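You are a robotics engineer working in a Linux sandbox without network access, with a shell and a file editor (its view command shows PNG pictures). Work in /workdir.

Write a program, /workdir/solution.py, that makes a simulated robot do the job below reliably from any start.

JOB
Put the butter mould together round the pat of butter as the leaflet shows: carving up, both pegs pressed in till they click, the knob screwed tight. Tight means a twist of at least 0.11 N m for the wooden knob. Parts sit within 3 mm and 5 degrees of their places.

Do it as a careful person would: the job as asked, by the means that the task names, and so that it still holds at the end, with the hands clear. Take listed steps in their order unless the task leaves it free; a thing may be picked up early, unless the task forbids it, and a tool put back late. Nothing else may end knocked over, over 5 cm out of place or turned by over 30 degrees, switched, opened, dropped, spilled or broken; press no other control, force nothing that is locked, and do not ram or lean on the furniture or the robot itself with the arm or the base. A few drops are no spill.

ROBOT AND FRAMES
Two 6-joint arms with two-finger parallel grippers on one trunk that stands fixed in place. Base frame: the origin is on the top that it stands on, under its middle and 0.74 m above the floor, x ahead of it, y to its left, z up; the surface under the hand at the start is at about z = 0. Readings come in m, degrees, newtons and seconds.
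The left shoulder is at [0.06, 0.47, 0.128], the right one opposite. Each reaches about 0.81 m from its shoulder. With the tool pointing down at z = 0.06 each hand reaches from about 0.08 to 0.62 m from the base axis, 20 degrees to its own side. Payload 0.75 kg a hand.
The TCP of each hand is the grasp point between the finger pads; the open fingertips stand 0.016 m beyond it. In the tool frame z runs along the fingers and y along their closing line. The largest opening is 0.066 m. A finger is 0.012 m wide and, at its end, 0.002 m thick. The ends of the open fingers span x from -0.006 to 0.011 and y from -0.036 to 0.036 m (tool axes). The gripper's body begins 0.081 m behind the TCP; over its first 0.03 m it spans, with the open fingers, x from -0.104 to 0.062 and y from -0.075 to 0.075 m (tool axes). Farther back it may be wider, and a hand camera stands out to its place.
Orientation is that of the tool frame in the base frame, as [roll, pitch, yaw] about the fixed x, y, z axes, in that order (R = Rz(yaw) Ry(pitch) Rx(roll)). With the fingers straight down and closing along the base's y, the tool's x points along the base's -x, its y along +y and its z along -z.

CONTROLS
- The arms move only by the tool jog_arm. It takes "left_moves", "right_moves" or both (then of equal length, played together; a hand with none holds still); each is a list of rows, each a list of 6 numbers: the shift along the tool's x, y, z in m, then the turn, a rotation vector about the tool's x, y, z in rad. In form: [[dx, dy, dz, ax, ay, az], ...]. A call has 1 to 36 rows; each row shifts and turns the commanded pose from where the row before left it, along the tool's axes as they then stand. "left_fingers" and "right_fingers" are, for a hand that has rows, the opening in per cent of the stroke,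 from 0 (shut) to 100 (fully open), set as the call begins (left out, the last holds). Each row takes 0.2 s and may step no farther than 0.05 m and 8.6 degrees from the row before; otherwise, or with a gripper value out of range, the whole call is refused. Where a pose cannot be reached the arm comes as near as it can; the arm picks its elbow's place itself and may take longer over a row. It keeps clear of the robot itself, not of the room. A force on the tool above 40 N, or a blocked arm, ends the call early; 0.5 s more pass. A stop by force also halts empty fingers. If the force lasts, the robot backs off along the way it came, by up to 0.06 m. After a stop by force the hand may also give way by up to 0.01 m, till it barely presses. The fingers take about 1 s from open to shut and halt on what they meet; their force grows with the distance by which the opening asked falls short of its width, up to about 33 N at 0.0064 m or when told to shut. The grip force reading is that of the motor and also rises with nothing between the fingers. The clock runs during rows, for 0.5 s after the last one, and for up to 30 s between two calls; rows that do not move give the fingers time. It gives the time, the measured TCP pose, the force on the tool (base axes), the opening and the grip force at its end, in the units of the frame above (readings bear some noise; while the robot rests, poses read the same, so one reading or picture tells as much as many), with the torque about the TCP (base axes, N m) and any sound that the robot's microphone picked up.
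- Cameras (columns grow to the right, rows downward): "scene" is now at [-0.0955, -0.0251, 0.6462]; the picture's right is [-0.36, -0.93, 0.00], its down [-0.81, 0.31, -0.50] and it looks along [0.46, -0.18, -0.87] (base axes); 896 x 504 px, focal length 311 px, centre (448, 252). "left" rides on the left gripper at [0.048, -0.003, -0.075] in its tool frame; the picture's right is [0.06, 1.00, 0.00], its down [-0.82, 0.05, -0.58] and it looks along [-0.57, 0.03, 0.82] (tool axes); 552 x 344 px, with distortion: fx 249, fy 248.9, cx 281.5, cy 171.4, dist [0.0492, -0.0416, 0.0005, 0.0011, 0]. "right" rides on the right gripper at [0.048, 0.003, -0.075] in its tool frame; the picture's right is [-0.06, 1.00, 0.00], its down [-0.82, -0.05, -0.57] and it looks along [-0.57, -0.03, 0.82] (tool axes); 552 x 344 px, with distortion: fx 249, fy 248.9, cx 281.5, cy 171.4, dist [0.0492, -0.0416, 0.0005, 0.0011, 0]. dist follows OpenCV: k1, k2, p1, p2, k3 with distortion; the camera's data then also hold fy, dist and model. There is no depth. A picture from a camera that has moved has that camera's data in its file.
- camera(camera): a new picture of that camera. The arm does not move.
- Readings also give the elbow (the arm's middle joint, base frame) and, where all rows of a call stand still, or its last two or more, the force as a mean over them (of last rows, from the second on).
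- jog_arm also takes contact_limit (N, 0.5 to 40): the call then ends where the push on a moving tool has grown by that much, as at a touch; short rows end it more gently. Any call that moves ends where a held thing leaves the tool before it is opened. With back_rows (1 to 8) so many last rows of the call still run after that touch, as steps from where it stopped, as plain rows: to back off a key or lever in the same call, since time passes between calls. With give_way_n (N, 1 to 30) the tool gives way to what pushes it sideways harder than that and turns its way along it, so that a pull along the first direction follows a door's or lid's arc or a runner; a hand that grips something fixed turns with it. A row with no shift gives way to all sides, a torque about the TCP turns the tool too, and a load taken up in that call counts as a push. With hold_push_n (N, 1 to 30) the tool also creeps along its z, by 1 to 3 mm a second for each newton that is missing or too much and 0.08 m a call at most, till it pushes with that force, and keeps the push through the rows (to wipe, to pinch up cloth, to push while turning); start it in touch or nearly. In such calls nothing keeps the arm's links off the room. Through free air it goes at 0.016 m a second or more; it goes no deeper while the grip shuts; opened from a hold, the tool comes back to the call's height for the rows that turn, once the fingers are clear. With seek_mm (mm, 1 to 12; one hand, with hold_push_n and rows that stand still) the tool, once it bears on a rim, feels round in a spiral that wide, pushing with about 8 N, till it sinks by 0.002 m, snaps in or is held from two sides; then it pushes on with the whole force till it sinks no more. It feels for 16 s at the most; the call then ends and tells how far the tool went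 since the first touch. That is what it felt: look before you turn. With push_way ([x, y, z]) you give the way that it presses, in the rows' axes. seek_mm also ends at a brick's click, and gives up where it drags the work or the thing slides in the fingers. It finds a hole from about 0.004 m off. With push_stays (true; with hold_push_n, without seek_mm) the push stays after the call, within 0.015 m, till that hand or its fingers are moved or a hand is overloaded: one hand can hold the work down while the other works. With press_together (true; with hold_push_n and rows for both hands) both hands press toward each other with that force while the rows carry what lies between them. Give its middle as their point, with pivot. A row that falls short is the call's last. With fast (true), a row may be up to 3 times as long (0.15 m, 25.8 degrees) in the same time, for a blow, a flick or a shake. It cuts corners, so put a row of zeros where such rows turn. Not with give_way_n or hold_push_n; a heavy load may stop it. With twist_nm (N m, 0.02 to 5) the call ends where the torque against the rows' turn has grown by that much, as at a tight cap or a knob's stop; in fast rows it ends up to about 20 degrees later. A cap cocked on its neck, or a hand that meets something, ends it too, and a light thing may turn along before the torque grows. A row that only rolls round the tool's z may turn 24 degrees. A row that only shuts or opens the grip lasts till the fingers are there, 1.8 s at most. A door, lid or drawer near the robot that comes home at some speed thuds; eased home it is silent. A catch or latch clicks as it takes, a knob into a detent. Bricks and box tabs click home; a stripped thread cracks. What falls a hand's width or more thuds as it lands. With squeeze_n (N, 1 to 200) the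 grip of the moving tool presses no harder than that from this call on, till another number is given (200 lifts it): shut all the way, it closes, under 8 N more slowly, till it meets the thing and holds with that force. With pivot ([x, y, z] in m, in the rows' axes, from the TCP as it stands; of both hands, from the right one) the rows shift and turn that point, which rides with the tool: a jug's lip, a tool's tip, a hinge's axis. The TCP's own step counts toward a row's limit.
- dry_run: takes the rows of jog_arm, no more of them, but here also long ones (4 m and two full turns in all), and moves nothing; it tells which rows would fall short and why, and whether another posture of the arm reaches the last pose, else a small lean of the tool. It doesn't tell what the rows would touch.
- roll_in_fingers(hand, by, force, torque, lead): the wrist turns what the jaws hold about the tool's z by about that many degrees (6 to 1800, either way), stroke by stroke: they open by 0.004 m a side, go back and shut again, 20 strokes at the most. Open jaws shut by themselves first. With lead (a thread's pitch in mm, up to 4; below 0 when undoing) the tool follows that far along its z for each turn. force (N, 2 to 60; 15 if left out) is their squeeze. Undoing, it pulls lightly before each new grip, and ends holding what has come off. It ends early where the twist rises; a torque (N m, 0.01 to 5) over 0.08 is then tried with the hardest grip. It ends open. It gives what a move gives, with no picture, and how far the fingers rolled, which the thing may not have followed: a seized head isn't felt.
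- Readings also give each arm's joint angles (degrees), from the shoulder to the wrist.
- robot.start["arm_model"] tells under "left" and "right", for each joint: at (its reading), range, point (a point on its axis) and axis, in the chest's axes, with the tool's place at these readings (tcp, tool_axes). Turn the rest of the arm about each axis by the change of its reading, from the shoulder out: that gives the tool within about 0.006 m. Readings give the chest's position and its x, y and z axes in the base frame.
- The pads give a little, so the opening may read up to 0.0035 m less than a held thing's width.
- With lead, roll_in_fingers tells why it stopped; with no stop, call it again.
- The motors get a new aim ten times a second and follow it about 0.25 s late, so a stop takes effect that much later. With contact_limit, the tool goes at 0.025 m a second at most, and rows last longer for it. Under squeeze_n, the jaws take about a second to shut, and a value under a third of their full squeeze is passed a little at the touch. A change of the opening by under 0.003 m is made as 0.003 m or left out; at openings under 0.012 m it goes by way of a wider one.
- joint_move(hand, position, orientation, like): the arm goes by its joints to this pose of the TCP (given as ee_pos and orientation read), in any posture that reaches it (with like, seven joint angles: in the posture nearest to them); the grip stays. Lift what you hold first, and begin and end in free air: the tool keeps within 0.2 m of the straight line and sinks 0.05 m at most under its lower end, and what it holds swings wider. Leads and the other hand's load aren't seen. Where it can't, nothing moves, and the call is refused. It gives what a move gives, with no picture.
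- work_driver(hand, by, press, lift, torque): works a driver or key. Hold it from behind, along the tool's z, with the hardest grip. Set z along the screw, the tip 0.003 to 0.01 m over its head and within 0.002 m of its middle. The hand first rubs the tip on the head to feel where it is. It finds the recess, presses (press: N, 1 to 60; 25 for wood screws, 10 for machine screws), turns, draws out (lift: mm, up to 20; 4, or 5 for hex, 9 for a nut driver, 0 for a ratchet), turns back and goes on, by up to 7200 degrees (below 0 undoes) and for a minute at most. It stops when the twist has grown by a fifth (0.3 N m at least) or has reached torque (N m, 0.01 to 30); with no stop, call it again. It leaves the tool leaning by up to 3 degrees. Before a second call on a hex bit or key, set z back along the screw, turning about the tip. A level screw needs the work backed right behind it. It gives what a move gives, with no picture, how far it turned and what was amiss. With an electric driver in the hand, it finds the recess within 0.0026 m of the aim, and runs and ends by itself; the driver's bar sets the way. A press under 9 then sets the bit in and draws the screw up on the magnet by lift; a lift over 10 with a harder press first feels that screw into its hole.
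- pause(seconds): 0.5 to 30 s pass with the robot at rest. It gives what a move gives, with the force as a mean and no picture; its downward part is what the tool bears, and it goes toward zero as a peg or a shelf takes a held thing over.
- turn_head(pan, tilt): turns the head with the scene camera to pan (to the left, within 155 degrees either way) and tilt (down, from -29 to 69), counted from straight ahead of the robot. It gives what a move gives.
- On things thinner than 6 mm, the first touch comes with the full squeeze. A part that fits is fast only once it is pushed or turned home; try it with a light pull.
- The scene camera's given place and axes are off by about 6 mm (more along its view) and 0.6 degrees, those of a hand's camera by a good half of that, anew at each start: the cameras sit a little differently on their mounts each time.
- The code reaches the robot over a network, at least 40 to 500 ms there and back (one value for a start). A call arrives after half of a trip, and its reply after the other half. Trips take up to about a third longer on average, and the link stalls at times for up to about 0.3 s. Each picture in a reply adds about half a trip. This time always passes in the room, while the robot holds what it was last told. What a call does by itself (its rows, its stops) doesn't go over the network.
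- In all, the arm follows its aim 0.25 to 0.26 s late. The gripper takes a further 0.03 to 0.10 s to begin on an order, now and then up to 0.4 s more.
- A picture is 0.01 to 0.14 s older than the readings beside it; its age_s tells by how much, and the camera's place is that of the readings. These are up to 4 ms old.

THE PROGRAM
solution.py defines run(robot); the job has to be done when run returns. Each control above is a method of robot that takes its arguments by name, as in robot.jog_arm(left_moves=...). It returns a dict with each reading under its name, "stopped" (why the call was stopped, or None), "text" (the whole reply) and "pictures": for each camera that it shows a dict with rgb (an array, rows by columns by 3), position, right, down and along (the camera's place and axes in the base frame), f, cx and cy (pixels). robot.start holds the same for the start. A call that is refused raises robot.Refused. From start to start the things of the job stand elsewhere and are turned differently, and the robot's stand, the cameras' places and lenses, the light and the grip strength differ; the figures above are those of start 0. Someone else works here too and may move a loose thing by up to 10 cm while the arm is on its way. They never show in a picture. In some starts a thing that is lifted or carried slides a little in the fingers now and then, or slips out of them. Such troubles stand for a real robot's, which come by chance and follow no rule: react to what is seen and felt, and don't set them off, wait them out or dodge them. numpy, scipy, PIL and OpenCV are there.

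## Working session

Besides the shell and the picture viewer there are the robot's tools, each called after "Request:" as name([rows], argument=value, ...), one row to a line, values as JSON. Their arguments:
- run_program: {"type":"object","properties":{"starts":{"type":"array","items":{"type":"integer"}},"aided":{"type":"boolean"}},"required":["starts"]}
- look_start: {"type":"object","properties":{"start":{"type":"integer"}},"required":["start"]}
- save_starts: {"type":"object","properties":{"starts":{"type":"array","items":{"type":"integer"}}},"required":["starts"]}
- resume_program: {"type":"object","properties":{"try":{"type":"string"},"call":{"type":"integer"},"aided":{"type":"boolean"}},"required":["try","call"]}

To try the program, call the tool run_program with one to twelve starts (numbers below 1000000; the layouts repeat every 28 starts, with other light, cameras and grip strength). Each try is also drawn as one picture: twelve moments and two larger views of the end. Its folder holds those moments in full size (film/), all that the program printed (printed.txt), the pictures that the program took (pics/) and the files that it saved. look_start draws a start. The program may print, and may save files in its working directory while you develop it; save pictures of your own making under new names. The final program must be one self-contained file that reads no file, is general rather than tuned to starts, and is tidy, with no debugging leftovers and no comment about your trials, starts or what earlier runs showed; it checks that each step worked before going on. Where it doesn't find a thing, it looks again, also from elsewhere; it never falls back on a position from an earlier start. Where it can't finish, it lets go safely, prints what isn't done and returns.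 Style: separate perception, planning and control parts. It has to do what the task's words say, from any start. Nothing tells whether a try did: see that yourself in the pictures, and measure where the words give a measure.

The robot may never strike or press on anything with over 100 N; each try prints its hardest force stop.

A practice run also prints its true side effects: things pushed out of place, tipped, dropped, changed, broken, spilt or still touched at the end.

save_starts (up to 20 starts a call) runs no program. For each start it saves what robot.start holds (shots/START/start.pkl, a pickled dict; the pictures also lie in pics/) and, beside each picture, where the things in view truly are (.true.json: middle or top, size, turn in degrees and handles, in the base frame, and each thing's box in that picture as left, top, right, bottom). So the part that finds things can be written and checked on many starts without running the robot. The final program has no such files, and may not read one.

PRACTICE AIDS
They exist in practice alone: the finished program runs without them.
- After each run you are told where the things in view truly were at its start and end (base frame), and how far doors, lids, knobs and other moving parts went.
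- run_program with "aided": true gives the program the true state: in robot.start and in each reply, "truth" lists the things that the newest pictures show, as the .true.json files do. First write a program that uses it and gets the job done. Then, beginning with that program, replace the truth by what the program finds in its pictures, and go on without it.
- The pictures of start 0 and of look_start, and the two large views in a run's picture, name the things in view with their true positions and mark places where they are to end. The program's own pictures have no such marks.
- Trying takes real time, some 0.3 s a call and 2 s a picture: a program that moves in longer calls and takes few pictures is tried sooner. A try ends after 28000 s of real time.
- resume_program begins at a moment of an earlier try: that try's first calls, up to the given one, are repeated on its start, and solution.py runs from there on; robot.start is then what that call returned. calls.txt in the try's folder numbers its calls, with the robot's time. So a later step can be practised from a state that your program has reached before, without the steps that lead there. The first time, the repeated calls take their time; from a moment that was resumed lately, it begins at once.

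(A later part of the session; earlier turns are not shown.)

```bash
cd /workdir; grep -nE "MISHAP|EVENT|SEATED|ROUTE|FOUND|\[ck|peg|DONE" runs/062_start181/dbg.txt | tail -80 | cut -c1-200; echo; grep -nE "MISHAP|EVENT|SEATED|ROUTE|FOUND|\[ck|DONE" runs/062_start183/dbg.txt | tail -40 | cut -c1-200
```

```text
340:275 SEATED side [ 0.02  0.39  0.01 -0.01 -0.07 -0.1 ] [0.03 0.55 0.13]
341:275 DONE side
342:275 [ck s4 call 275 t=560 real 600 robot 296 cpu 107]
349:281 ROUTE end 0.57 right -1.00 False
444:359 SEATED end [ 0.27 -5.26  8.07  1.72  0.32 -1.15] [0.97 5.36 9.12]
445:359 MISHAP the end does not sit in its place
452:368 ROUTE end 0.53 right -1.00 False
495:406 SEATED end [-0.31 -0.17  0.04 -0.08 -0.56  0.19] [0.42 0.18 0.13]
496:406 DONE end
497:406 [ck s5 call 406 t=765 real 796 robot 406 cpu 133]
504:412 ROUTE end 0.86 right -0.98 False
548:451 SEATED end [ 0.64  1.08  1.24  0.05  0.32 -0.13] [0.72 1.09 1.29]
549:451 DONE end
550:451 [ck s6 call 451 t=841 real 862 robot 447 cpu 143]
557:457 ROUTE yoke 1.92 right -1.00 False
621:507 SEATED yoke [-0.56 -1.05 -0.05 -0.12  0.34 -0.07] [0.62 1.06 0.2 ]
622:507 DONE yoke
623:507 [ck s7 call 507 t=931 real 953 robot 506 cpu 158]
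629:513 ROUTE yoke 3.19 right -0.98 False
709:575 SEATED yoke [-0.25 -0.39  0.29 -0.08  0.6   0.  ] [0.25 0.39 0.45]
710:575 DONE yoke
711:575 [ck s8 call 575 t=1037 real 1059 robot 578 cpu 175]
716:581 ROUTE peg 0.77 right -0.94 False
718:584 spot peg 0.77 96 [ 0.62  1.38 -1.59 -0.16 -0.17  0.  ]
720:587 spot peg 0.71 98 [-0.67 -0.1   0.35 -0.89 -0.12 -0.02]
723:590 spot peg 0.74 102 [-0.35 -0.36  0.8  -0.56  0.06 -0.06]
741:605 peg (0, 0) [ 0.28  1.24 76.73  0.32 -0.4  -0.08] [0.3 1.  2.1]
748:610 peg (0, 0) [ 0.55  1.73  7.15  0.44 -0.35 -0.01] [0.4 1.7 2.6]
753:621 EVENT jog_arm None snap
758:624 SEATED peg [ 0.06 -1.4   0.55  0.16 -0.13  0.09] [0.08 1.42 0.59]
759:624 DONE peg
760:624 [ck s9 call 624 t=1123 real 1138 robot 634 cpu 186]
765:630 ROUTE peg 1.19 left -0.87 False
767:633 spot peg 0.86 96 [-1.67  1.46 -0.62  0.46  0.43 -0.  ]
769:636 spot peg 0.87 100 [ 0.26 -1.07 -1.38  0.69  0.09 -0.06]
772:639 spot peg 0.85 101 [ 0.33 -0.14  0.12  0.09  0.06  0.01]
793:657 peg (0, 0) [-0.14 -0.16 73.75 -0.03 -0.   -0.  ] [-0.8  0.9 -1.3]
801:663 peg (0, 0) [ 0.86 -1.95  9.97 -0.7  -0.43  0.05] [ 5.1 -6.3  3.8]
809:669 peg (0, 0) [ 1.16 -1.6   8.97 -0.76 -0.41  0.18] [-0.4  1.2  0.1]
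818:676 peg (1, 0) [ 1.82 -3.8  12.69 -1.13 -0.81 -0.07] [ 2.1 -3.8  4.9]
826:682 peg (-1, 0) [-0.35 -2.03  8.7  -0.6  -0.5   0.11] [ 2.5 -3.4  2.1]
833:687 peg (0, 1) [ 1.26 -1.96 12.94 -1.18 -0.8   0.28] [ 4.9 -7.7  7.3]
842:694 peg (0, -1) [ 1.04 -3.29 13.01 -1.23 -0.79 -0.05] [ 4.7 -7.9  8.1]
851:701 peg (1, 1) [ 1.88 -2.58 12.74 -1.04 -0.85 -0.36] [ 4.4 -6.3  5.6]
858:706 peg (-1, -1) [ 0.07 -2.87 12.32 -0.97 -0.82 -0.22] [ 1.9 -4.3  5.3]
859:706 MISHAP the peg finds no way in
860:710 ROUTE peg 0.43 left -0.77 False
877:723 peg (0, 0) [ 3.41 -0.14 81.49 -0.92 -0.89  0.28] [ 1.9 -2.8  4.7]
886:730 peg (0, 0) [ 2.49 -0.63 80.07 -0.94 -0.72  0.22] [ 6.4 -6.6  4.4]
895:737 peg (1, 0) [ 2.77 -0.88 79.05 -0.56 -0.29 -0.09] [ 2.9 -2.1  3.1]
904:744 peg (-1, 0) [ 2.22 -1.16 84.53 -1.16 -0.87  0.34] [ 2.6 -0.9  5.3]
913:751 peg (0, 1) [ 3.94  1.51 80.4  -0.96 -0.59  0.4 ] [ 6.5 -5.4  4.9]
922:758 peg (0, -1) [ 2.62  0.68 75.69 -0.11 -0.44 -0.07] [ 0.4  1.9 -0.4]
930:763 MISHAP something is in the way of the left arm
931:767 ROUTE peg 0.26 left -0.89 False
948:780 peg (0, 0) [-0.02 -1.2  71.05 -0.02  0.    0.24] [ 3.  -3.1  0. ]
956:786 peg (0, 0) [ 1.48 -4.1  12.4  -1.2  -0.58  0.11] [ 5.8 -7.4  8.1]
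964:792 peg (0, 0) [ 1.1  -0.4   7.64 -0.58 -0.28 -0.17] [ 0.5 -1.2  1.6]
993:835 MISHAP the peg does not click
998:844 ROUTE peg 0.79 left -0.94 False
999:845 EVENT jog_arm None thud
1001:847 spot peg 0.65 64 [10.22 -7.01 -2.6  -1.14  3.28 -0.7 ]
1003:850 spot peg 0.68 62 [-0.47 -0.1  -0.35  0.55 -0.63 -0.15]
1007:854 spot peg 0.59 64 [ 0.23 -0.37 -0.35  0.53  0.35 -0.47]
1025:869 peg (0, 0) [ 0.64  0.   76.64 -0.02 -0.39 -0.1 ] [ 0.1 -0.6  0.3]
1034:876 peg (0, 0) [ 0.81 -1.36  7.55 -0.22 -0.5   0.22] [ 1.6 -1.9  1.5]
1042:890 EVENT jog_arm None snap
1047:893 SEATED peg [-1.25  0.02  0.84  0.4  -0.46 -0.05] [1.26 0.03 0.95]
1048:893 DONE peg
1049:893 [ck s10 call 893 t=1567 real 1619 robot 1064 cpu 229]
1054:899 ROUTE plate 3.48 left -1.00 False
1096:935 SEATED plate [ 0.91 -0.53  2.34  0.39  0.08 -0.08] [0.95 0.6  2.61]
1097:935 DONE plate
1098:935 [ck s11 call 935 t=1635 real 1662 robot 1096 cpu 239]
1102:941 ROUTE knob 0.32 left -1.00 False
1154:1040 EVENT jog_arm stopped in row 3 (right hand): the torque grew by the amount asked; the commanded pose is now the measured one None
1161:1051 SEATED knob [ 0.29 -0.84 -2.63  0.27  0.33 -0.05] [0.31 0.85 2.76]
1162:1051 DONE knob
1163:1051 [ck s12 call 1051 t=1883 real 1804 robot 1227 cpu 250]
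1165:1056 [ck last call 1056 t=1900 real 1808 robot 1230 cpu 250]

388:329 DONE end
389:329 [ck s6 call 329 t=637 real 634 robot 368 cpu 90]
396:335 ROUTE yoke 3.24 right -0.98 False
456:381 SEATED yoke [-0.11 -0.52  0.25  0.48  0.13 -0.05] [0.16 0.53 0.72]
457:381 DONE yoke
458:381 [ck s7 call 381 t=735 real 743 robot 419 cpu 107]
464:387 ROUTE yoke 21.64 right 0.00 left -1.00 False
535:450 SEATED yoke [ 0.16  0.34  0.32 -0.03 -0.84 -0.29] [0.43 0.38 0.47]
536:450 DONE yoke
537:450 [ck s8 call 450 t=864 real 862 robot 482 cpu 125]
542:456 ROUTE peg 0.63 right -0.98 False
579:496 EVENT jog_arm None snap
584:499 SEATED peg [-1.05  0.99  0.72 -0.15 -0.25 -0.14] [1.07 1.01 0.78]
585:499 DONE peg
586:499 [ck s9 call 499 t=956 real 942 robot 539 cpu 134]
591:505 ROUTE peg 0.9 right -0.94 False
637:552 EVENT jog_arm None snap
642:555 SEATED peg [-1.01 -0.15  0.65 -0.03 -0.35  0.14] [1.03 0.17 0.7 ]
643:555 DONE peg
644:555 [ck s10 call 555 t=1059 real 1036 robot 611 cpu 145]
649:561 ROUTE plate 7.24 left -0.98 False
669:582 EVENT jog_arm stopped in row 8 (left hand): the held thing left the tool; the commanded pose is now the measured one None
670:583 MISHAP the left arm was stopped: stopped in row 8 (left hand): the held thing left the tool; the commanded pose is now the measured one
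700:614 FOUND plate 0.4 [309.55 -49.86  94.18] [0.08 0.1  0.99]
701:614 MISHAP the hands cannot bring the plate to its place
729:639 FOUND plate 0.44 [309.22 -46.83  92.89] [-0.   0.1  1. ]
730:639 MISHAP the hands cannot bring the plate to its place
758:664 FOUND plate 0.39 [309.28 -45.97  92.7 ] [-0.    0.11  0.99]
759:664 MISHAP the plate is nowhere to be seen
787:687 FOUND plate 0.37 [309.34 -46.03  91.88] [-0.01  0.13  0.99]
788:687 MISHAP the plate is nowhere to be seen
816:710 FOUND plate 0.31 [312.75 -43.64 108.42] [-0.01  0.29  0.96]
817:710 MISHAP the plate is nowhere to be seen
845:733 FOUND plate 0.24 [304.93 -47.59 110.49] [-0.07  0.53  0.85]
846:733 MISHAP the plate is nowhere to be seen
874:757 FOUND plate 0.37 [307.47 -48.82 103.98] [ 0.01 -0.06  1.  ]
875:757 MISHAP the plate is nowhere to be seen
903:782 FOUND plate 0.14 [309.46 -45.73  92.62] [-0.02  0.13  0.99]
904:782 MISHAP the plate is nowhere to be seen
915:782 [ck last call 782 t=1767 real 1507 robot 870 cpu 323]
```

```bash
cd /workdir; cat src/f_planning.py
```

```text
# ======================================================================
# Planning
# ======================================================================

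# Ways to grip: a point on the surface, the way in, the closing line, the width, how deep the
# fingertips go, how far the grip may shift along the edge and in what steps, and the largest lean.
GRIPS = {
    "block": [((0, 0, 0), -Z, Y, 59, 7, 36, 12, 50)],
    "butter": [((0, 0, 0), -Z, Y, 54, 21, 16, 8, 60)],
    "side": [((0, 0, 0), -Z, Y, 12, 9.5, 36, 18, 60)],
    "end": [((0, 0, 0), -Z, X, 8, 10.5, 22, 11, 60)],
    "yoke": [((0, 0, 0), -Z, X, 16, 11, 30, 15, 60)]
    + [((8 * face, 0, -7), -face * X, Z, 14, 12, 28, 14, 40) for face in (1, -1)]
    + [((8 * face, 48 * leg, -27), -face * X, Y, 10, 12, 0, 1, 30) for face in (1, -1) for leg in (1, -1)],
    "peg": [((0, 0, 0), -Z, Y, 18, 14, 0, 1, 60)],
    "plate": [((0, 0, 0), -Z, Y, 58, 6.5, 36, 12, 50)],
    "knob": [((0, 0, 0), -Z, Y, 32, 15, 0, 1, 60)],
}

# The boxes by which a part that has come to lie awkwardly may be gripped from any side.
BODIES = {**{kind: SHAPES[kind].bounds for kind in ("block", "butter", "end", "plate")},
          "side": box(-90, 90, -6, 6, -62, 0), "yoke": box(-8, 8, -53, 53, -14, 0),
          "peg": box(-4, 4, -4, 4, -85, -15), "knob": box(-16, 16, -16, 16, -24, 0)}


class Mouth:
    """An opening without a lead-in, which a part enters corner first.

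    The part comes leaning, so that one corner is lowest. That corner dips into the opening well inside
    its rim, slides against the walls and stays there while the part sinks and comes upright.
    """

    def __init__(self, height, depth, corner, lean, inset, beyond, sides=(1, -1)):
        self.height, self.depth, self.corner = height * MM, depth * MM, np.array(corner) * MM
        self.lean, self.inset, self.beyond = np.array(lean) * DEG, np.array(inset) * MM, np.array(beyond) * MM
        self.choices = list(itertools.product((1, -1) if lean[1] else [1], sides if lean[0] else [1]))

    def pose(self, signs, depth, lean=1, pressed=-1):
        """The part's pose in its seat's frame, with the chosen corner so far below the rim.

        `pressed` is -1 with the corner at its inset from the walls, and 1 with the corner aimed beyond them.
        """
        corner = self.corner * [*signs, 1]
        rotation = turn(self.lean * [-signs[1], signs[0], signs[0] * signs[1]] * lean)
        aside = pressed * (self.beyond if pressed > 0 else self.inset)
        return frame(rotation, corner + np.r_[aside * signs, self.height - depth] - rotation @ corner)

    def way_in(self, signs, dip):
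        """The poses that catch the dipped corner at the walls, and those that then take the part down."""
        caught = min(dip + 3 * MM, 0.7 * self.depth)
        return ([self.pose(signs, dip, 1, 1), self.pose(signs, caught, 0.8, 0.85)],
                [self.pose(signs, (caught + self.depth) / 2, 0.3, 0.5), self.pose(signs, self.depth, 0, 0)])

    def deepest(self, grip):
        """How deep the part can go before it is seated, or before fingers that hold it so meet the rim."""
        tips = carry(inverse(grip), np.array([FINGER_TIP, FINGER_HEEL]))
        return min(self.height, tips[:, 2].min() - self.corner[2]) if self.corner.all() else self.height

    def admits(self, grip):
        """Whether a part that is held so goes in far enough to stay in when it is let go."""
        return self.deepest(grip) > 1.5 * MM

    def sunk(self, signs, pose):
        """How far below the rim the corner is, with the part at this pose in its seat's frame."""
        return self.height + self.corner[2] - carry(pose, self.corner[None] * [*signs, 1])[0, 2]


# The openings on each part's way into its seat: the height over the seat at which the part meets the rim, how
# deep it then goes, its corner, its lean, the corner's inset from the walls and how far beyond them it is aimed.
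MOUTHS = {
    "block": [Mouth(4, 5.5, (49.5, 29.5, -12), (4, 2.5, 0), (3, 3), (2.5, 2.5))],
    "butter": [],
    "side": [Mouth(10, 9.5, (30, 4, -72), (18, 3, 1), (3, 3), (3, 3), sides=[-1])],
    "end": [Mouth(62, 14, (4, 34.5, -62), (4, 18, -1.3), (2.5, 2.2), (2.5, 1.5))],
    "yoke": [Mouth(20, 7, (0, 43, -34), (9, 0, 0), (0, -3), (0, -3)),
             Mouth(8, 9.5, (8, 0, -14), (0, 10, 0), (2.5, 0), (2.5, 0))],
    "peg": [],
    "plate": [Mouth(14, 5, (49, 29, -12), (4, 2.5, 0), (2.5, 2.5), (1.5, 1.5))],
    "knob": [],
}

# How far above its seat a part is clear of the mould, and how much higher it waits.
ENTRY = {"butter": 0, "peg": 81 * MM, "knob": 6 * MM, **{kind: ways[0].height for kind, ways in MOUTHS.items() if ways}}
HOVER = 16 * MM

# How far a part rises out of its rack, and how far above its seat it is let go.
RISE = {"end": 0.03, "peg": 0.05}
LET_GO = {"end": 2.5 * MM, "plate": 9 * MM, "peg": 4.5 * MM}

# How far a seated part's upper corners may be seen off their places; the grooves hide those of an end.
SEATED = {"block": (3, 3, 2.5), "butter": (2, 2, 4.5), "side": (3, 3, 3.5), "end": (3, 8, 3.5),
          "yoke": (3, 3, 3.5), "peg": (4, 4, 4), "plate": (5, 5, 10), "knob": (5, 5, 5.5)}

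# How much more the butter may be off, if laying it down again does no better.
LEEWAY = 0.7 * MM

# How far the hand turns either way from the middle of a screwing stroke, in degrees.
SWEEP = 140

RELAY_COST, HANDOVER_COST, FAILURE_COST = 8, 12, 2

# How far a hand's camera looks aside from the fingers' line to see just past their tips.
SIGHT = 21 * DEG


class Grasp:
    """The tool's pose in a part's frame, the part's width between the fingers and how wide they come.

    `caution` is the share of its usual room that the hand must have; by `skew` it comes turned about its pads.
    """

    def __init__(self, tool, width, gap=14 * MM, cost=0.0, caution=1.0, skew=(0, 0, 0)):
        self.tool, self.width, self.cost, self.caution = tool, width, cost, caution
        self.skew = frame(turn(skew), PADS - turn(skew) @ PADS)
        self.opening = min(FULL_OPENING, width + gap)
        self.release = min(FULL_OPENING, width + 6 * MM)


class Route:
    """The (arm, grasp) pairs that hold a part in turn, to its seat or to a stop on the table."""

    def __init__(self, cost=np.inf, part=None, seat=None, holds=(), stop=None):
        self.cost, self.part, self.seat, self.holds, self.stop = cost, part, seat, holds, stop

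    def __lt__(self, other):
        return self.cost < other.cost


def first(items):
    return items[0]


def grasp_by(kind, grip, shift, lean, side, price=0, share=1, gap=14, caution=1, skew=(0, 0, 0)):
    """A grasp by one of the ways to grip; `share` is the share of the usual depth that the fingertips go."""
    point, way, closing, width, depth, _, step, _ = grip
    z = turn(closing * lean) @ way
    rotation = np.array([np.cross(side * closing, z), side * closing, z]).T
    deep = share * depth - 3 * abs(np.sin(lean))
    tip = point + np.cross(closing, way) * shift + way * deep + (z - way * np.cos(lean)) * min(5, deep / 2)
    tool = frame(rotation, tip * MM - rotation @ (FINGER_END * [kind != "knob", 1, 1]))
    price += (lean / (35 * DEG)) ** 2 + (shift / (1.1 * step)) ** 2 + (kind == "yoke") * abs(point[1]) / 12
    return Grasp(tool, width * MM, gap * MM, price, caution, skew)


@functools.lru_cache(None)
def grasps_of(kind):
    """The usual grasps of a kind of part, the best first."""
    found = [grasp_by(kind, grip, shift, lean, side) for grip in GRIPS[kind] for shift in span(*grip[5:7])
             for lean in span(grip[7], 10) * DEG for side in (1, -1)]
    return sorted(found, key=lambda grasp: grasp.cost)


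def grips_round(bounds):
    """The ways to grip a box from every side."""
    middle, size = bounds.mean(0) / MM, np.ptp(bounds, axis=0) / MM
    for (way, closing, along), sign in itertools.product(itertools.permutations(range(3)), (1, -1)):
        if size[closing] * MM < FULL_OPENING - 3 * MM:
            reach = np.clip(size[along] / 2 - 10, 0, 56)
            yield (middle - sign * EYE[way] * size[way] / 2, sign * EYE[way], EYE[closing], size[closing],
                   min(size[way] - 2, 14), reach, reach / 2 + 1, 55)


@functools.lru_cache(None)
def odd_grasps_of(kind):
    """A random choice of grasps for awkward places: from any side, shallow, narrow, skewed or close to other things."""
    chance, found = np.random.default_rng(0), []
    for grips, price in ((GRIPS[kind], 1), (list(grips_round(BODIES[kind])), 2)):
        for k in range(2500):
            grip = grips[k % len(grips)]
            shift, lean, twist, roll = chance.uniform(-1, 1, 4) * [grip[5], grip[7], 8, 6]
            shallow, narrow, bold, skewed = chance.random(4) * (chance.random(4) < 0.6)
            cost = price + 4 * shallow ** 2 + 2 * narrow + 7 * bold + skewed ** 2 * (twist ** 2 + roll ** 2) / 16
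            found.append(grasp_by(kind, grip, shift, lean * DEG, chance.choice((1, -1)), cost, 1 - 0.45 * shallow,
                                  14 - 7 * narrow, 1 - bold, skewed * np.array([roll, 0, twist]) * DEG))
    return grasps_of(kind) + found


def clearance(points, room, things, far=0.03):
    """The least room that the points have to spare from the things."""
    least = far
    for shape, pose in things:
        local = (points - pose[:3, 3]) @ pose[:3, :3]
        near = ((local > shape.bounds[0] - far) & (local < shape.bounds[1] + far)).all(1)
        if near.any():
            least = min(least, (box_distance(local[near], shape.boxes) - room[near]).min())
    return least


def hand_clearance(tool, opening, things, far=0.03, caution=1.0):
    _, points, room = hand_model(round(opening, 3))
    return clearance(carry(tool, points), caution * room, things, far)


def arm_at(arm, tool, opening):
    """The hand and the forearm as things that are in the way."""
    elbow, wrist, _ = arm.kinematics.chain(arm.kinematics.solve(tool))
    along = unit(elbow - wrist)
    across = unit(np.cross(along, Z))
    return [hand_at(tool, opening), (FOREARM, frame(np.array([along, across, np.cross(along, across)]).T, wrist))]


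def backed(tool, distance):
    return shifted(tool, -tool[:3, 2] * distance)


def at_pole(arm, tool):
    """Whether the wrist, with the tool at this pose, is close to the camera's pole or beyond it."""
    x, y, _ = tool[:3, 3] - tool[:3, 2] * Kinematics.HAND
    return x < 0.1 and y * np.sign(arm.kinematics.shoulder[1]) < 0.1


def rest_of(arm):
    """The pose in which an arm is out of the other's way and out of the scene's picture."""
    return frame(np.diag([-1.0, 1, -1]), [0.3, arm.kinematics.shoulder[1], 0.27])


def strain(arm, tool):
    """A cost for the arm's posture at this pose: high when stretched or twisted, infinite out of reach."""
    true = arm.kinematics.solve(tool)
    q = arm.calibration.read_angles(true)
    if not (arm.kinematics.within_limits(q) and true[2] > Kinematics.LOW[2]) or at_pole(arm, tool):
        return np.inf
    shoulder, elbow, forearm, wrist, roll = q[1:] / DEG
    beyond = [(shoulder - 60) / 4, (60 - elbow) / 25, (46 - elbow) / 6, (35 - wrist) / 15, (wrist - 112) / 4]
    return (np.maximum(beyond, 0) ** 2).sum() + (forearm / 70) ** 2 + (roll / 200) ** 2


def steady(shape, lying):
    """Whether the shape does not topple when it lies so."""
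    size = np.abs(lying) @ np.ptp(shape.bounds, axis=0)
    return size[2] < 1.5 * size[:2].min()


def crowding(room):
    return np.inf if room < 0.5 * MM else (2 * MM / room) ** 1.5


def aimed(arm, target, tilt, lean, spin, distance):
    """A tool pose whose camera looks at the target past the fingertips; angles from the arm's own line."""
    toward = target - arm.kinematics.shoulder
    rotation = (turn(Z * np.arctan2(toward[1], toward[0])) @ turn(-Y * tilt * DEG) @ turn(X * lean * DEG)
                @ np.diag([-1.0, 1, -1]) @ turn(Z * spin * DEG))
    return looking(arm, rotation, target, distance)


def looking(arm, rotation, target, distance):
    sight = arm.calibration.mount[:3, 3] + distance * turn(-Y * SIGHT) @ Z
    return frame(rotation, target - rotation @ sight)


def travel(q, other):
    """About how far the hand moves between two postures."""
    return np.abs(q - other) @ [0.6, 0.6, 0.5, 0.25, 0.25, 0.12]


def postures_between(q, other):
    return list(np.linspace(q, other, int(travel(q, other) / 0.015) + 2)[1:-1])


def detour(start, end, free):
    """Postures round what blocks the straight way, from random trees that grow at both ends; None if there are none."""
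    chance, trees = np.random.default_rng(0), ([[start]], [[end]])

    def linked(q, other):
        return all(map(free, postures_between(q, other)))

    for k in range(600):
        grown, other = trees[k % 2], trees[1 - k % 2]
        aim = start + (end - start) * chance.random() + chance.normal(size=6) * [15, 15, 20, 30, 25, 40] * DEG
        branch = min(grown, key=lambda b: travel(b[-1], aim))
        q = branch[-1] + (aim - branch[-1]) * min(1, 0.15 / travel(branch[-1], aim))
        if free(q) and linked(branch[-1], q):
            grown.append(branch + [q])
            across = min(other, key=lambda b: travel(b[-1], q))
            if linked(q, across[-1]):
                corners, path = (grown[-1] + across[::-1])[::1 - 2 * (k % 2)], [start]
                while len(corners) > 1:
                    skip = next(n for n in range(len(corners) - 1, 0, -1) if n == 1 or linked(corners[0], corners[n]))
                    path += postures_between(corners[0], corners[skip]) + [corners[skip]]
                    corners = corners[skip:]
                return path
    return None


def doubt(information, arms):
    """How unsure a fit with this information leaves the points at the ends of the arms, above all in height."""
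    covariance = np.linalg.inv(information + weights(spread([2, 2, 4], 2)))
    return np.sqrt(np.mean([np.diag(lever(arm) @ covariance @ lever(arm).T)[:3] @ [1, 1, 3] for arm in arms]))


class Planner:
    """Chooses arms, grasps and paths."""

    def __init__(self, world, arms):
        self.world, self.arms = world, arms
        self.unseen = []

    def other(self, arm):
        return self.arms[arm is self.arms[0]]

    def obstacles(self, *but):
        return self.world.things(*but) + [TABLE, STANDS] + self.unseen

    def beside(self, arm):
        """The other arm and what it holds."""
        other = self.other(arm)
        held = [(other.part.shape, other.tool @ other.grip)] if other.part else []
        return arm_at(other, other.tool, other.opening) + held

    # ---- paths

    def load(self, arm, opening=None):
        """Points of the hand and of what it holds, in the tool's frame, with the room they need."""
        _, points, room = hand_model(round(arm.opening if opening is None else opening, 3))
        if arm.part is None:
            return points, room
        held = carry(arm.grip, arm.part.shape.skin)
        return np.r_[points, held], np.r_[room, np.zeros(len(held))]

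    def raised(self, arm, q, height, points):
< truncated lines 323-349 >
...2, 0.15, 0.19, 0.24, 0.3):
                up, down = self.raised(arm, start, height, points), self.raised(arm, end, height, points)
                path = up + postures_between(up[-1], down[-1]) + down[::-1]
                if all(map(free, path)):
                    return path
            path = detour(start, end, lambda q: arm.kinematics.within_limits(q) and free(q))
            if path:
                return path
        return None

    def view(self, arm, target, like=None, distance=0.2):
        """A pose from which the arm's camera sees the target, turned as `like` if that can be."""
        poses = [aimed(arm, target, tilt, 0, spin, distance) for tilt in (0, 15, 30, 45)
                 for spin in range(-150, 151, 50)]
        if like is not None:
            poses.append(looking(arm, like[:3, :3], target, distance))
        things = self.obstacles()
        costs = [0.3 * strain(arm, pose) + (0 if like is None else 2 * apart(pose, like)[1]) for pose in poses]
        for k in np.argsort(costs):
            if np.isfinite(costs[k]) and hand_clearance(poses[k], FULL_OPENING, things) > 0.015:
                return poses[k]
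        if distance > 0.3:
            raise Trouble(f"the {arm.name} arm cannot look there")
        return self.view(arm, target, like, distance + 0.04)

    def lookouts(self, target):
        """Some arms and poses from which their cameras see the target from different sides."""
        things, options = self.obstacles(), []
        for arm, tilt, lean, spin in itertools.product(self.arms, (-10, 5, 20, 35, 50), (0, 25, -25), span(100, 50)):
            for distance in (0.25, 0.29):
                view = aimed(arm, target, tilt, lean, spin, distance)
                eye = (view @ arm.calibration.mount)[:3, 3] - target
                if eye[2] > 0.14 and strain(arm, view) < 5 and hand_clearance(view, FULL_OPENING, things) > 0.02:
                    options.append((eye, arm, view))
                    break
        chosen = sorted(options, key=lambda option: -unit(option[0])[2])[:1]
        while 0 < len(chosen) < 5:
            chosen.append(max(options, key=lambda one: min(np.linalg.norm(one[0] - other[0]) for other in chosen)))
        return sorted([option[1:] for option in chosen], key=lambda option: option[0].name)

    def watch(self, holder, tools):
        """A pose from which the free arm's camera best measures the held part on the mould, at the first tool pose."""
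        arm, base, shape = self.other(holder), self.world.base, holder.part.shape
        pose, (mould, members) = tools[0] @ holder.grip, self.world.mould()
        feet = carry(pose, box_points(shape.bounds, 1)[::2])
        target = 0.3 * carry(pose, shape.bounds.mean(0)[None])[0] + 0.4 * feet.mean(0) + 0.3 * base.pose[:3, 3]
        holding = [thing for tool in tools + [shifted(tools[0], Z * 0.03)]
                   for thing in arm_at(holder, tool, holder.opening)] + [(shape, pose)]
        obstacles, camera, options = self.obstacles(), copy.copy(arm.picture), []
        toward = target - arm.kinematics.shoulder
        for swing, slant, spin in itertools.product(span(60, 30), (35, 50, 65), span(180, 60)[1:]):
            rotation = (turn(Z * (np.arctan2(toward[1], toward[0]) + swing * DEG)) @ turn(-Y * slant * DEG)
                        @ np.diag([-1.0, 1, -1]) @ turn(Z * spin * DEG) @ turn(Y * SIGHT))
            for distance in (0.2, 0.24, 0.29):
                view = looking(arm, rotation, target, distance)
                cost = strain(arm, view)
                if (cost < 6 and hand_clearance(view, FULL_OPENING, holding) > 0.025
                        and hand_clearance(view, FULL_OPENING, obstacles) > 0.015):
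                    options.append((cost, view))
                    break
        rated, hidden = [], self.world.things(*members) + [hand_at(tools[0], holder.opening)]
        for cost, view in sorted(options, key=first)[:40]:
            camera.pose = view @ arm.calibration.mount
            unsure = [doubt(telling(camera, *thing, hidden + [other]), feet - thing[1][:3, 3])
                      for thing, other in itertools.permutations([(shape, pose), (mould, base.pose)])]
            rated.append((np.hypot(*unsure) * (1 + cost / 20), view))
        dbg("watch", len(options), min([np.inf] + [score for score, _ in rated]) / MM)
        for _, view in sorted(rated, key=first)[:6]:
            if self.path(arm, view):
                return view
        raise Trouble(f"the {arm.name} arm cannot watch")

    # ---- grasps

    def lift_of(self, part, pose):
        """How far the part must rise from this pose to be clear of what is round it."""
        points, things = carry(pose, part.shape.skin), self.obstacles(part)
        return next((lift for lift in np.arange(0.015, 0.11, 0.005)
                     if clearance(points + Z * lift, 0 * points[:, 0], things) > 0.008), 0.11)

    def pick(self, arm, part, grasp, pose=None):
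        """The cost of taking the part so, where it is or at the given pose, and the tool's pose for it."""
        pose = part.pose if pose is None else pose
        things, options = self.obstacles(part) + [(part.shape, pose)], []
        for alike in ALIKE[part.kind] if part.shape.profile is not None else ROUND[:1]:
            tool = pose @ alike @ grasp.tool @ grasp.skew
            if tool[2, 2] < -0.4 and abs(tool[2, 1]) < (0.75 if part.shape.profile is None else 0.35):
                lifted = strain(arm, shifted(tool, Z * RISE.get(part.kind, 0.02)))
                options.append((max(strain(arm, tool), strain(arm, backed(tool, 0.035))) + 0.3 * lifted, tool))
        best = (np.inf, None)
        for cost, tool in sorted(options, key=first):
            if cost < best[0]:
                cost += crowding(min(hand_clearance(backed(tool, back), grasp.opening, things, caution=grasp.caution)
                                     for back in (0, 0.015, 0.035)))
                best = min(best, (cost, tool), key=first)
        return best

    def corners(self, arm, tool, place, mouth):
        """The corners with which a part, held with the tool so, can enter the mouth, with their costs; best first."""
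        seat, options = self.world.base.pose @ place, []
        for signs in mouth.choices:
            pose = seat @ mouth.pose(signs, 0) @ tool
            cost = strain(arm, pose) + 0.5 * strain(arm, shifted(pose, Z * HOVER)) + 3 * (1 + pose[2, 2])
            options.append((cost, signs))
        return sorted(options)

    def put(self, arm, part, grasp, seat):
        """The cost of seating the part with this grasp, and the part's pose in the base's frame then."""
        options = []
        for alike in ALIKE[part.kind] if all(mouth.admits(inverse(grasp.tool)) for mouth in MOUTHS[part.kind]) else ():
            tool = self.world.base.pose @ seat @ alike @ grasp.tool
            if tool[2, 2] < (-0.99 if part.kind == "knob" else -0.55) and np.isfinite(strain(arm, tool)):
                entries = [self.corners(arm, grasp.tool, seat @ alike, mouth)[0][0] for mouth in MOUTHS[part.kind]]
                entry = max(entries or [strain(arm, shifted(tool, Z * (ENTRY[part.kind] + HOVER)))])
                options.append((strain(arm, tool) + 0.5 * entry, tool, seat @ alike))
        best, things = (np.inf, None), self.obstacles(part)
        for cost, tool, place in sorted(options, key=first):
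            if cost < best[0]:
                tool = shifted(tool, Z * LET_GO.get(part.kind, 0))
                cost += min(crowding(hand_clearance(tool, grasp.release, things) + MM), 100)
                best = min(best, (cost, place), key=first)
        return best

    def meeting(self, giver, given, taker, taken):
        """Where a part can pass from one grasp to the other: the cost and the part's pose."""
        way_a, way_b, best = given.tool[:3, 2], taken.tool[:3, 2], (np.inf, None)
        if not -0.45 < way_a @ way_b < 0.6 or apart(given.tool, taken.tool)[0] < 0.035:
            return best
        room = hand_clearance(taken.tool, taken.opening, [hand_at(given.tool, given.opening)])
        if room < 0.008:
            return best
        across, down = unit(way_b - way_a), unit(way_a + way_b)
        local = np.array([np.cross(across, -down), across, -down]).T
        facing = turn(Z * np.pi * (taker.name == "left"))
        middle = (given.tool[:3, 3] + taken.tool[:3, 3]) / 2
        for x, tip, swing in itertools.product((0.22, 0.3), (0, 20, -20), (0, 20)):
            rotation = turn(-Y * swing * DEG) @ turn(X * tip * DEG) @ facing @ local.T
            pose = frame(rotation, np.array([x, 0, 0.22]) - rotation @ middle)
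            cost = strain(giver, pose @ given.tool) + strain(taker, pose @ taken.tool) + 0.03 / room
            best = min(best, (cost, pose), key=first)
        return best

    def free_spots(self, part, lying=EYE):
        """Poses on level ground with room round them, in reach of both arms; the best first."""
        things = self.world.things(part)[1:] + [STANDS, (Solid(SHAPES["board"].boxes[1:]), self.world.board)]
        found, round_part = [], part.shape.profile is not None and lying is EYE
        for x, y, yaw in itertools.product(span(0.18, 0.02) + 0.32, span(0.3, 0.02),
                                           [0] if round_part else range(0, 180 if lying is EYE else 360, 30)):
            pose = laid(part.shape, lying, yaw * DEG, [x, y, 0])
            corners = carry(pose, box_points(part.shape.bounds + [[-0.008], [0.008]], 0.03))
            ground = ground_height(corners, self.world.board)
            if np.ptp(ground) == 0:
                room = clearance(corners + Z * ground[0], 0 * ground, things, 0.04)
                if room > 0.012:
                    found.append((np.hypot(x - 0.1, 1.5 * y) - 5 * room, shifted(pose, Z * ground[0])))
        return [pose for _, pose in sorted(found, key=first)]

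    # ---- routes

    def starts(self, part, pose=None, grasps=grasps_of):
        """The ways to take the part, as cost, arm and grasp; the best first."""
        if part.holder is not None and pose is None:
            return [(0, part.holder, part.holder.grasp())]
        options = [(self.pick(arm, part, grasp, pose)[0] + grasp.cost + FAILURE_COST * part.failures(arm, grasp),
                    arm, grasp) for arm in self.arms for grasp in grasps(part.kind)]
        return sorted([option for option in options if np.isfinite(option[0])], key=first)[:200]

    def blocked(self, part, seat):
        """Whether another loose part is in the way of this one at the seat."""
        others = [(other.shape, other.pose) for other in self.world.of_kind(part.kind)
                  if other is not part and other.seat is None and other.pose is not None]
        points = carry(self.world.base.pose @ seat, part.shape.skin)
        return clearance(np.r_[points, points + Z * 0.03], np.zeros(2 * len(points)), others) < 6 * MM

    def direct(self, part, starts, seat):
        best = Route()
        for cost, arm, grasp in starts:
            if cost < best.cost:
                best = min(best, Route(cost + self.put(arm, part, grasp, seat)[0], part, seat, [(arm, grasp)]))
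        return best

    def by_table(self, part, starts, seat):
        """One hand puts the part down upright, to be taken again."""
        best, stops = Route(), [] if part.kind in RACKED else self.free_spots(part)
        for stop in stops[:6] + stops[6::len(stops) // 12 + 1]:
            for alike in ALIKE[part.kind] if part.shape.profile is None else ROUND[:1]:
                cost, hold = min([(cost + self.pick(arm, part, grasp, stop @ alike)[0], (arm, grasp))
                                  for cost, arm, grasp in starts[:12]], key=first)
                if cost + RELAY_COST < best.cost:
                    onward = self.direct(part, self.starts(part, stop @ alike), seat)
                    best = min(best, Route(cost + RELAY_COST + onward.cost, part, seat, [hold], stop @ alike))
            if best.cost < RELAY_COST + 6:
                break
        return best

    def by_hands(self, part, starts, seat):
        """The part goes from hand to hand, and back if need be."""
        ends = [(self.put(arm, part, g, seat)[0] + g.cost, arm, g) for arm in self.arms for g in grasps_of(part.kind)]
        pairs = [(a[0] + b[0], a[1:], b[1:]) for a in starts for b in ends if np.isfinite(b[0])]
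        best = Route()
        for cost, one, last in sorted(pairs, key=first):
            if one[0] is not last[0] and cost + HANDOVER_COST < best.cost:
                best = min(best, Route(cost + HANDOVER_COST + self.meeting(*one, *last)[0], part, seat, [one, last]))
        for cost, one, last in sorted(pairs, key=first)[:400:8]:
            worth_it = one[0] is last[0] and cost + 2 * HANDOVER_COST < best.cost
            for grasp in grasps_of(part.kind)[::3] if worth_it else ():
                middle = self.other(one[0]), grasp
                more = self.meeting(*one, *middle)[0]
                if np.isfinite(more):
                    more += self.meeting(*middle, *last)[0] + 2 * HANDOVER_COST
                    best = min(best, Route(cost + more, part, seat, [one, middle, last]))
        return best

    def by_turning_over(self, part, starts):
        """One hand lays the part on free ground, on another face if it can, from where the way on may be easier."""
        faces = [lying for lying in (ON_X_FACE, ON_X_FACE.T, ON_Y_FACE, ON_Y_FACE.T) if steady(part.shape, lying)
                 and (part.propped or part.holder or lying[2] @ part.pose[2, :3] < 0.9)]
        best = Route()
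        for lying, price in [(lying, 0) for lying in faces] + [(part.pose[:3, :3], 50)]:
            for stop in self.free_spots(part, lying)[:400:10] if starts and price < best.cost else ():
                for cost, arm, grasp in starts:
                    if cost + price < best.cost:
                        cost += price + self.pick(arm, part, grasp, stop)[0]
                        best = min(best, Route(cost, part, None, [(arm, grasp)], stop))
        return best

    def route(self, parts, seats):
        """The cheapest way of one of the parts into one of the seats; its cost is infinite if there is none."""
        best = Route()
        for grasps in (grasps_of, odd_grasps_of):
            starts = [self.starts(part, grasps=grasps) for part in parts]
            for way, price in ((self.direct, 0), (self.by_table, RELAY_COST), (self.by_hands, HANDOVER_COST)):
                for (part, options), seat in itertools.product(zip(parts, starts), seats):
                    if options and options[0][0] + price + 3 * (price > 0) < best.cost and not self.blocked(part, seat):
                        best = min(best, way(part, options, seat))
            if best.cost < 25:
                return best
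        for part, options in zip(parts, starts) if not np.isfinite(best.cost) else ():
            best = min(best, self.by_turning_over(part, options))
        return best
```

```bash
cd /workdir; sed -n 645,705p runs/062_start183/dbg.txt | cut -c1-180; cat src/g_arm.py
```

```text
557 anchored [-0.53  0.27 -0.21 -0.13  0.41  0.17]
559 anchored [-1.32  0.26 -0.82 -0.04  0.19 -0.22]
561 confirm plate 1.29 [ 0.52 -0.8   0.03  0.45  0.32  0.37]
561 confirm knob 0.88 [-0.51 -0.23 -0.01 -0.01  0.02 -0.  ]
561 ROUTE plate 7.24 left -0.98 False
563 anchored [-1.13  0.48  0.05  0.07  0.25  0.03]
564 spot plate 0.92 182 [-2.16  0.23  0.54 -0.41  0.11  0.14]
566 anchored [-0.15 -1.03 -0.63  0.01  0.09 -0.11]
567 spot plate 0.95 126 [ 0.04  0.18  0.25  0.35 -0.    0.04]
568 settle [-0.37  0.14 -1.31  0.18  0.15 -0.04]
569 spot plate 0.96 126 [ 0.18  0.1   0.07  0.03  0.06 -0.04]
570 settle [-0.92  0.27 -1.1   0.2   0.2   0.1 ]
571 settle [ 0.17 -0.93  0.74 -0.32 -0.28  0.02]
572 settle [-0.92  0.37  0.02  0.09  0.   -0.08]
573 shut 57.3 miss [-0.84 -0.53 -0.01  0.05  0.08  0.08]
575 held 0.89 108 [-0.57  0.68 -0.09 -0.34  0.06  0.14]
577 anchored [-1.03 -1.16  3.03 -0.06 -0.1  -0.1 ]
577 watch 47 1.06
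579 anchored [-0.73  0.74  0.76  0.11  0.09  0.3 ]
581 fits 0.99/21 0.94/106 0.66/537 0.68/156
581 fuse [0.99 1.   1.   1.  ] [-3.48 -1.29 -0.19  0.11  0.2   0.44]
581 base [ 0.75  1.76 -1.6  -0.08  0.26  0.2 ]
581 grip [ 0.18 -0.11 -0.11  0.05  0.08 -0.1 ]
581 stands [-4.56  0.27 38.04 -4.14  2.47 -0.18]
582 EVENT jog_arm stopped in row 8 (left hand): the held thing left the tool; the commanded pose is now the measured one None
583 MISHAP the left arm was stopped: stopped in row 8 (left hand): the held thing left the tool; the commanded pose is now the measured one
589 anchored [ 0.44 -0.26  1.62  0.1  -0.01  0.14]
591 anchored [ 0.62  0.59 -0.93 -0.23  0.29  0.38]
593 confirm knob 0.87 [-0.52 -0.31 -0.01  0.02  0.03  0.01]
593 hint plate [350. -70.  40.]
595 anchored [ 1.05  0.36  0.01 -0.16  0.16  0.07]
598 anchored [ 0.67  0.17 -0.31  0.21  0.11  0.15]
600 anchored [-0.75 -0.23  0.8   0.04 -0.18  0.21]
604 anchored [0.48 0.83 1.36 0.17 0.07 0.09]
608 anchored [0.29 0.14 1.28 0.1  0.06 0.02]
611 anchored [-0.47  0.55 -0.94  0.05 -0.    0.21]
614 anchored [ 0.38 -0.48  0.03 -0.07  0.18 -0.22]
614 align 0.88 465 [-1.09  0.02 -0.23 -0.01 -0.1   0.21]
614 align 0.85 318 [ 0.35 -0.38  1.42  0.27 -0.28 -0.05]
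614 align 0.83 555 [ 0.15  0.57  0.56 -0.18 -0.08 -0.02]
614 align 0.84 307 [ 1.31  0.13  0.52  0.3   0.16 -0.05]
614 align 0.88 186 [ 0.2  -1.16 -0.54  0.28  0.16 -0.23]
614 search [0.06 0.06 0.06 0.05 0.05 0.05 0.05 0.05]
614 search [0.05 0.04 0.04 0.04 0.03 0.03 0.03 0.03]
614 search [0.04 0.02 0.01]
614 fuse [0.99 0.95] [ 0.9   0.84  0.73 -0.    0.04 -0.05]
614 fuse [1.] [0. 0. 0. 0. 0. 0.]
614 polished 0.02/53 0.81/98 0.17/54 0.00/0 0.44/26 [309.55 -49.86  94.18] [0.08 0.1  0.99]
614 fuse [0.98] [0. 0. 0. 0. 0. 0.]
614 fuse [0.99] [0. 0. 0. 0. 0. 0.]
614 polished 0.12/48 0.86/56 0.15/94 0.00/0 0.19/52 [310.33 -47.01  93.44] [-0.03 -0.34  0.94]
614 fuse [] [0. 0. 0. 0. 0. 0.]
614 fuse [] [0. 0. 0. 0. 0. 0.]
614 polished 0.15/86 0.07/70 0.28/145 0.03/21 0.32/186 [294.13 -45.3  109.47] [-0.01  0.63  0.77]
614 merits [0.4  0.29 0.23] [0.04 0.02 0.01]
614 FOUND plate 0.4 [309.55 -49.86  94.18] [0.08 0.1  0.99]
614 MISHAP the hands cannot bring the plate to its place
618 confirm knob 0.87 [-0.49 -0.37 -0.01  0.01  0.05  0.01]
618 hint plate [345. -70.  40.]
620 anchored [-0.41 -0.26 -0.43  0.24  0.08 -0.24]
623 anchored [-0.33  0.4  -0.29  0.02  0.01  0.15]

# ======================================================================
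# Control
# ======================================================================

# The fingers' squeeze in newtons: on butter, on the knob, and their hardest.
BUTTER_SQUEEZE, SCREWING_SQUEEZE, FULL_SQUEEZE = 4.5, 22, 200

# The twist in newton metres at which the knob is seated, and that which it must have taken, with a margin.
SNUG, TIGHT = 0.12, 0.15


class Arm:
    """Moves one arm. Poses given to it are true ones; `read`, `read_mount` and `command` are as the robot counts."""

    # How far each joint sags and how far its friction holds it back: by itself, and for a metre of lever.
    SAG = np.array([[0, -0.33, 0.55, 0, -0.1, 0], [0, 2.67, 0, 2.5, 2, 0]]) * DEG
    DRAG = np.array([[0.18, 0, 0.35, 0.17, 0.18, 0.17], [0, 1.6, 0, 0, 0, 0]]) * DEG
    # How far each joint gives for a newton metre.
    GIVE = np.array([0.23, 0.23, 0.15, 0.95, 0.95, 0.95]) * DEG
    # Which way round the robot counts each joint.
    SIGNS = {"left": [-1, 1, 1, -1, 1, -1], "right": [1] * 6}

    def __init__(self, robot, name):
        self.robot, self.name = robot, name
        self.kinematics = Kinematics([0.06, 0.47 if name == "left" else -0.47, 0.128])
        self.calibration = Calibration(name, self.kinematics)
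        self.part = self.grip = self.taken = self.picture = None
        self.heard = ""
        self.trim, self.bias = np.zeros(6), np.eye(4)
        self.note(robot.start)
        self.command = self.read
        gap = (inverse(self.read) @ Picture(robot.start["pictures"][name]).pose - self.calibration.mount)[:3, 3]
        self.read_mount = shifted(self.calibration.mount, gap - gap.clip(-MM, MM))

    def note(self, reply):
        rotation = Rotation.from_euler("xyz", reply[self.name + "_orientation"], degrees=True).as_matrix()
        self.read = frame(rotation, reply[self.name + "_ee_pos"]) @ self.bias
        self.opening = reply[self.name + "_opening"]
        self.force = np.array(reply[self.name + "_wrist_force"])
        self.twist = reply[self.name + "_moment"][2]
        self.heard += reply.get("heard") or ""
        return reply

    @property
    def tool(self):
        return self.kinematics.forward(self.calibration.true_angles(self.read))

    def holds(self):
        """Whether the fingers stand as far apart as the part that they were shut on is wide."""
        return self.part is not None and -4.5 * MM < self.opening - self.taken.width < 2.5 * MM

    def clicked(self):
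        return "snap" in self.heard or "click" in self.heard

    def grasp(self):
        return Grasp(inverse(self.grip), self.taken.width)

    def centred_grip(self):
        """The grip as the pads allow it: the part may have slid along them and swung about their closing line."""
        motion = self.grip @ self.taken.tool
        swing = turn(Y * (turn_vector(motion[:3, :3]) @ Y))
        return frame(swing, (carry(motion, PADS[None])[0]) * [1, 0, 1] - swing @ PADS) @ inverse(self.taken.tool)

    def look(self):
        picture = Picture(self.robot.camera(camera=self.name)["pictures"][self.name])
        read = picture.pose @ inverse(self.read_mount)
        gap = difference(inverse(self.read) @ read, np.eye(4))
        if np.all(np.abs(gap) < spread(2, 0.5)):
            self.bias = nudged(self.bias, 0.25 * gap)
        self.read = read
        picture.pose = self.tool @ self.calibration.mount
        picture.mask_fingers(self.tool, self.opening)
        if self.calibration.board_redness is not None:
            picture.mark_warm(self.calibration.board_redness)
        self.picture = picture if self.opening > FULL_OPENING - 2 * MM else self.picture
        return picture

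    def jog(self, poses, opening=None, **options):
        """Commands the poses, one for each row; returns why the arm did not get through them, if it did not.

        The robot sums up the rows, each taken to four decimals.
        """
        if opening is not None:
            options[self.name + "_fingers"] = float(np.clip(100 * opening / FULL_OPENING, 0, 100))
        poses = [pose for a, b in zip([self.command] + poses, poses) for pose in line(a, b, 0.048, 8.4 * DEG)]
        for start in range(0, len(poses), 36):
            command, rows = self.command, []
            for pose in poses[start:start + 36]:
                step = inverse(command) @ pose
                rows.append(np.r_[step[:3, 3], turn_vector(step[:3, :3])].round(4).tolist())
                command = command @ frame(turn(rows[-1][3:]), rows[-1][:3])
            reply = self.note(self.robot.jog_arm(**{self.name + "_moves": rows}, **options))
            self.command = command
            if reply["stopped"] or "out of reach" in reply["text"]:
                self.anchor()
                return reply["stopped"] or "a pose is out of reach"
        return None

    def wait(self, seconds):
        return self.note(self.robot.pause(seconds=seconds))

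    def anchor(self, command=None):
        """Commands a pose outright, by default the present one, so that the command is known again."""
        q = self.kinematics.solve(self.read)
        self.command = self.led(q.clip(-173 * DEG, 173 * DEG), 0) if command is None else command
        orientation = Rotation.from_matrix(self.command[:3, :3]).as_euler("xyz", degrees=True)
        posture = np.insert(q * self.SIGNS[self.name] / DEG, 2, 0)
        try:
            self.note(self.robot.joint_move(hand=self.name, position=self.command[:3, 3].tolist(),
                                            orientation=orientation.tolist(), like=posture.tolist()))
        except self.robot.Refused:
            dbg("EVENT anchor refused")
            if command is None:
                self.command = self.read @ inverse(self.bias)
            else:
                self.anchor()

    def led(self, q, way, push=0):
        """The command that brings the joints to q against their weight, their friction and a downward push."""
        levers = self.kinematics.levers(q)
        lead = way * (self.DRAG[0] + self.DRAG[1] * np.abs(levers)) - self.SAG[0] - self.SAG[1] * levers
        lead += push * self.GIVE * levers
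        return self.kinematics.forward(q + lead + self.trim) @ inverse(self.bias)

    def run(self, postures, **options):
        """Goes through the postures, given as the motors count them, one for each row."""
        postures = np.array([self.kinematics.solve(self.read), *postures])
        ways = np.tanh(np.diff(postures, axis=0) / (0.04 * DEG))
        poses = [self.led(q, way) for q, way in zip(postures[1:], ways)]
        stopped = self.jog(poses + [poses[-1], self.led(postures[-1], 0)], **options)
        if stopped:
            raise Trouble(f"the {self.name} arm was stopped: {stopped}")
        if apart(self.read, self.kinematics.forward(postures[-1]))[0] > 0.03:
            self.anchor()
            raise Trouble(f"the {self.name} arm is held back")

    def follow(self, postures, speed=1.0, **options):
        """Goes through the true postures, gently at both ends."""
        postures = np.array([self.calibration.read_angles(q) for q in postures])
        poses = [self.kinematics.forward(q) for q in postures]
        efforts = [max(np.divide(apart(a, b), [0.035, 6.5 * DEG])) + 1e-6 for a, b in zip(poses, poses[1:])]
        along = np.cumsum([0] + efforts) / speed
        marks = [0]
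        while marks[-1] < along[-1]:
            marks.append(marks[-1] + min(1, 0.2 + 0.7 * marks[-1], 0.15 + 0.45 * (along[-1] - marks[-1])))
        marks = np.array(marks[1:]) * along[-1] / marks[-1]
        self.trim = np.zeros(6)
        self.run(np.array([np.interp(marks, along, angles) for angles in postures.T]).T, **options)
        self.anchor(self.command)
        dbg("anchored", difference(self.read, poses[-1]) / spread(1, 1))

    def trace(self, tools, **options):
        """Takes the tool through the true poses, one for each row."""
        self.run([self.calibration.read_angles(self.kinematics.solve(tool)) for tool in tools], **options)

    def reach(self, goal, step=5 * MM, **options):
        """Goes straight to a goal close by."""
        self.trace(line(self.tool, goal, step), **options)

    def settle(self, goal, within=spread([0.8, 0.8, 1.2], 0.3), tries=4):
        """Goes to the goal, and again till the tool rests there."""
        for count in range(tries):
            self.reach(goal)
            miss = difference(goal, self.tool)
            dbg("settle", miss / spread(1, 1))
            if np.all(np.abs(miss) < within):
                return
            if np.linalg.norm(miss[:3]) > (7 if count else 12) * MM:
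                raise Trouble(f"something is in the way of the {self.name} arm")
            self.trim += 0.4 * (self.kinematics.solve(goal) - self.kinematics.solve(self.tool))

    def press(self, tool, forces):
        """Pushes straight down at this pose, with one of the forces for each row."""
        q = self.calibration.read_angles(self.kinematics.solve(tool))
        self.jog([self.led(q, 0, force) for force in forces])

    def screw(self, tools, push=0, **options):
        """Turns the tool clockwise through the true poses while it pushes down; returns whether a twist stopped it."""
        postures = [self.calibration.read_angles(self.kinematics.solve(tool)) for tool in tools]
        stopped = self.jog([self.led(q, np.eye(6)[5], push) for q in postures], **options)
        if stopped and "torque" not in stopped:
            raise Trouble(f"the {self.name} arm was stopped: {stopped}")
        return bool(stopped)

    def fingers(self, opening, **options):
        self.jog([self.command], opening, **options)
```

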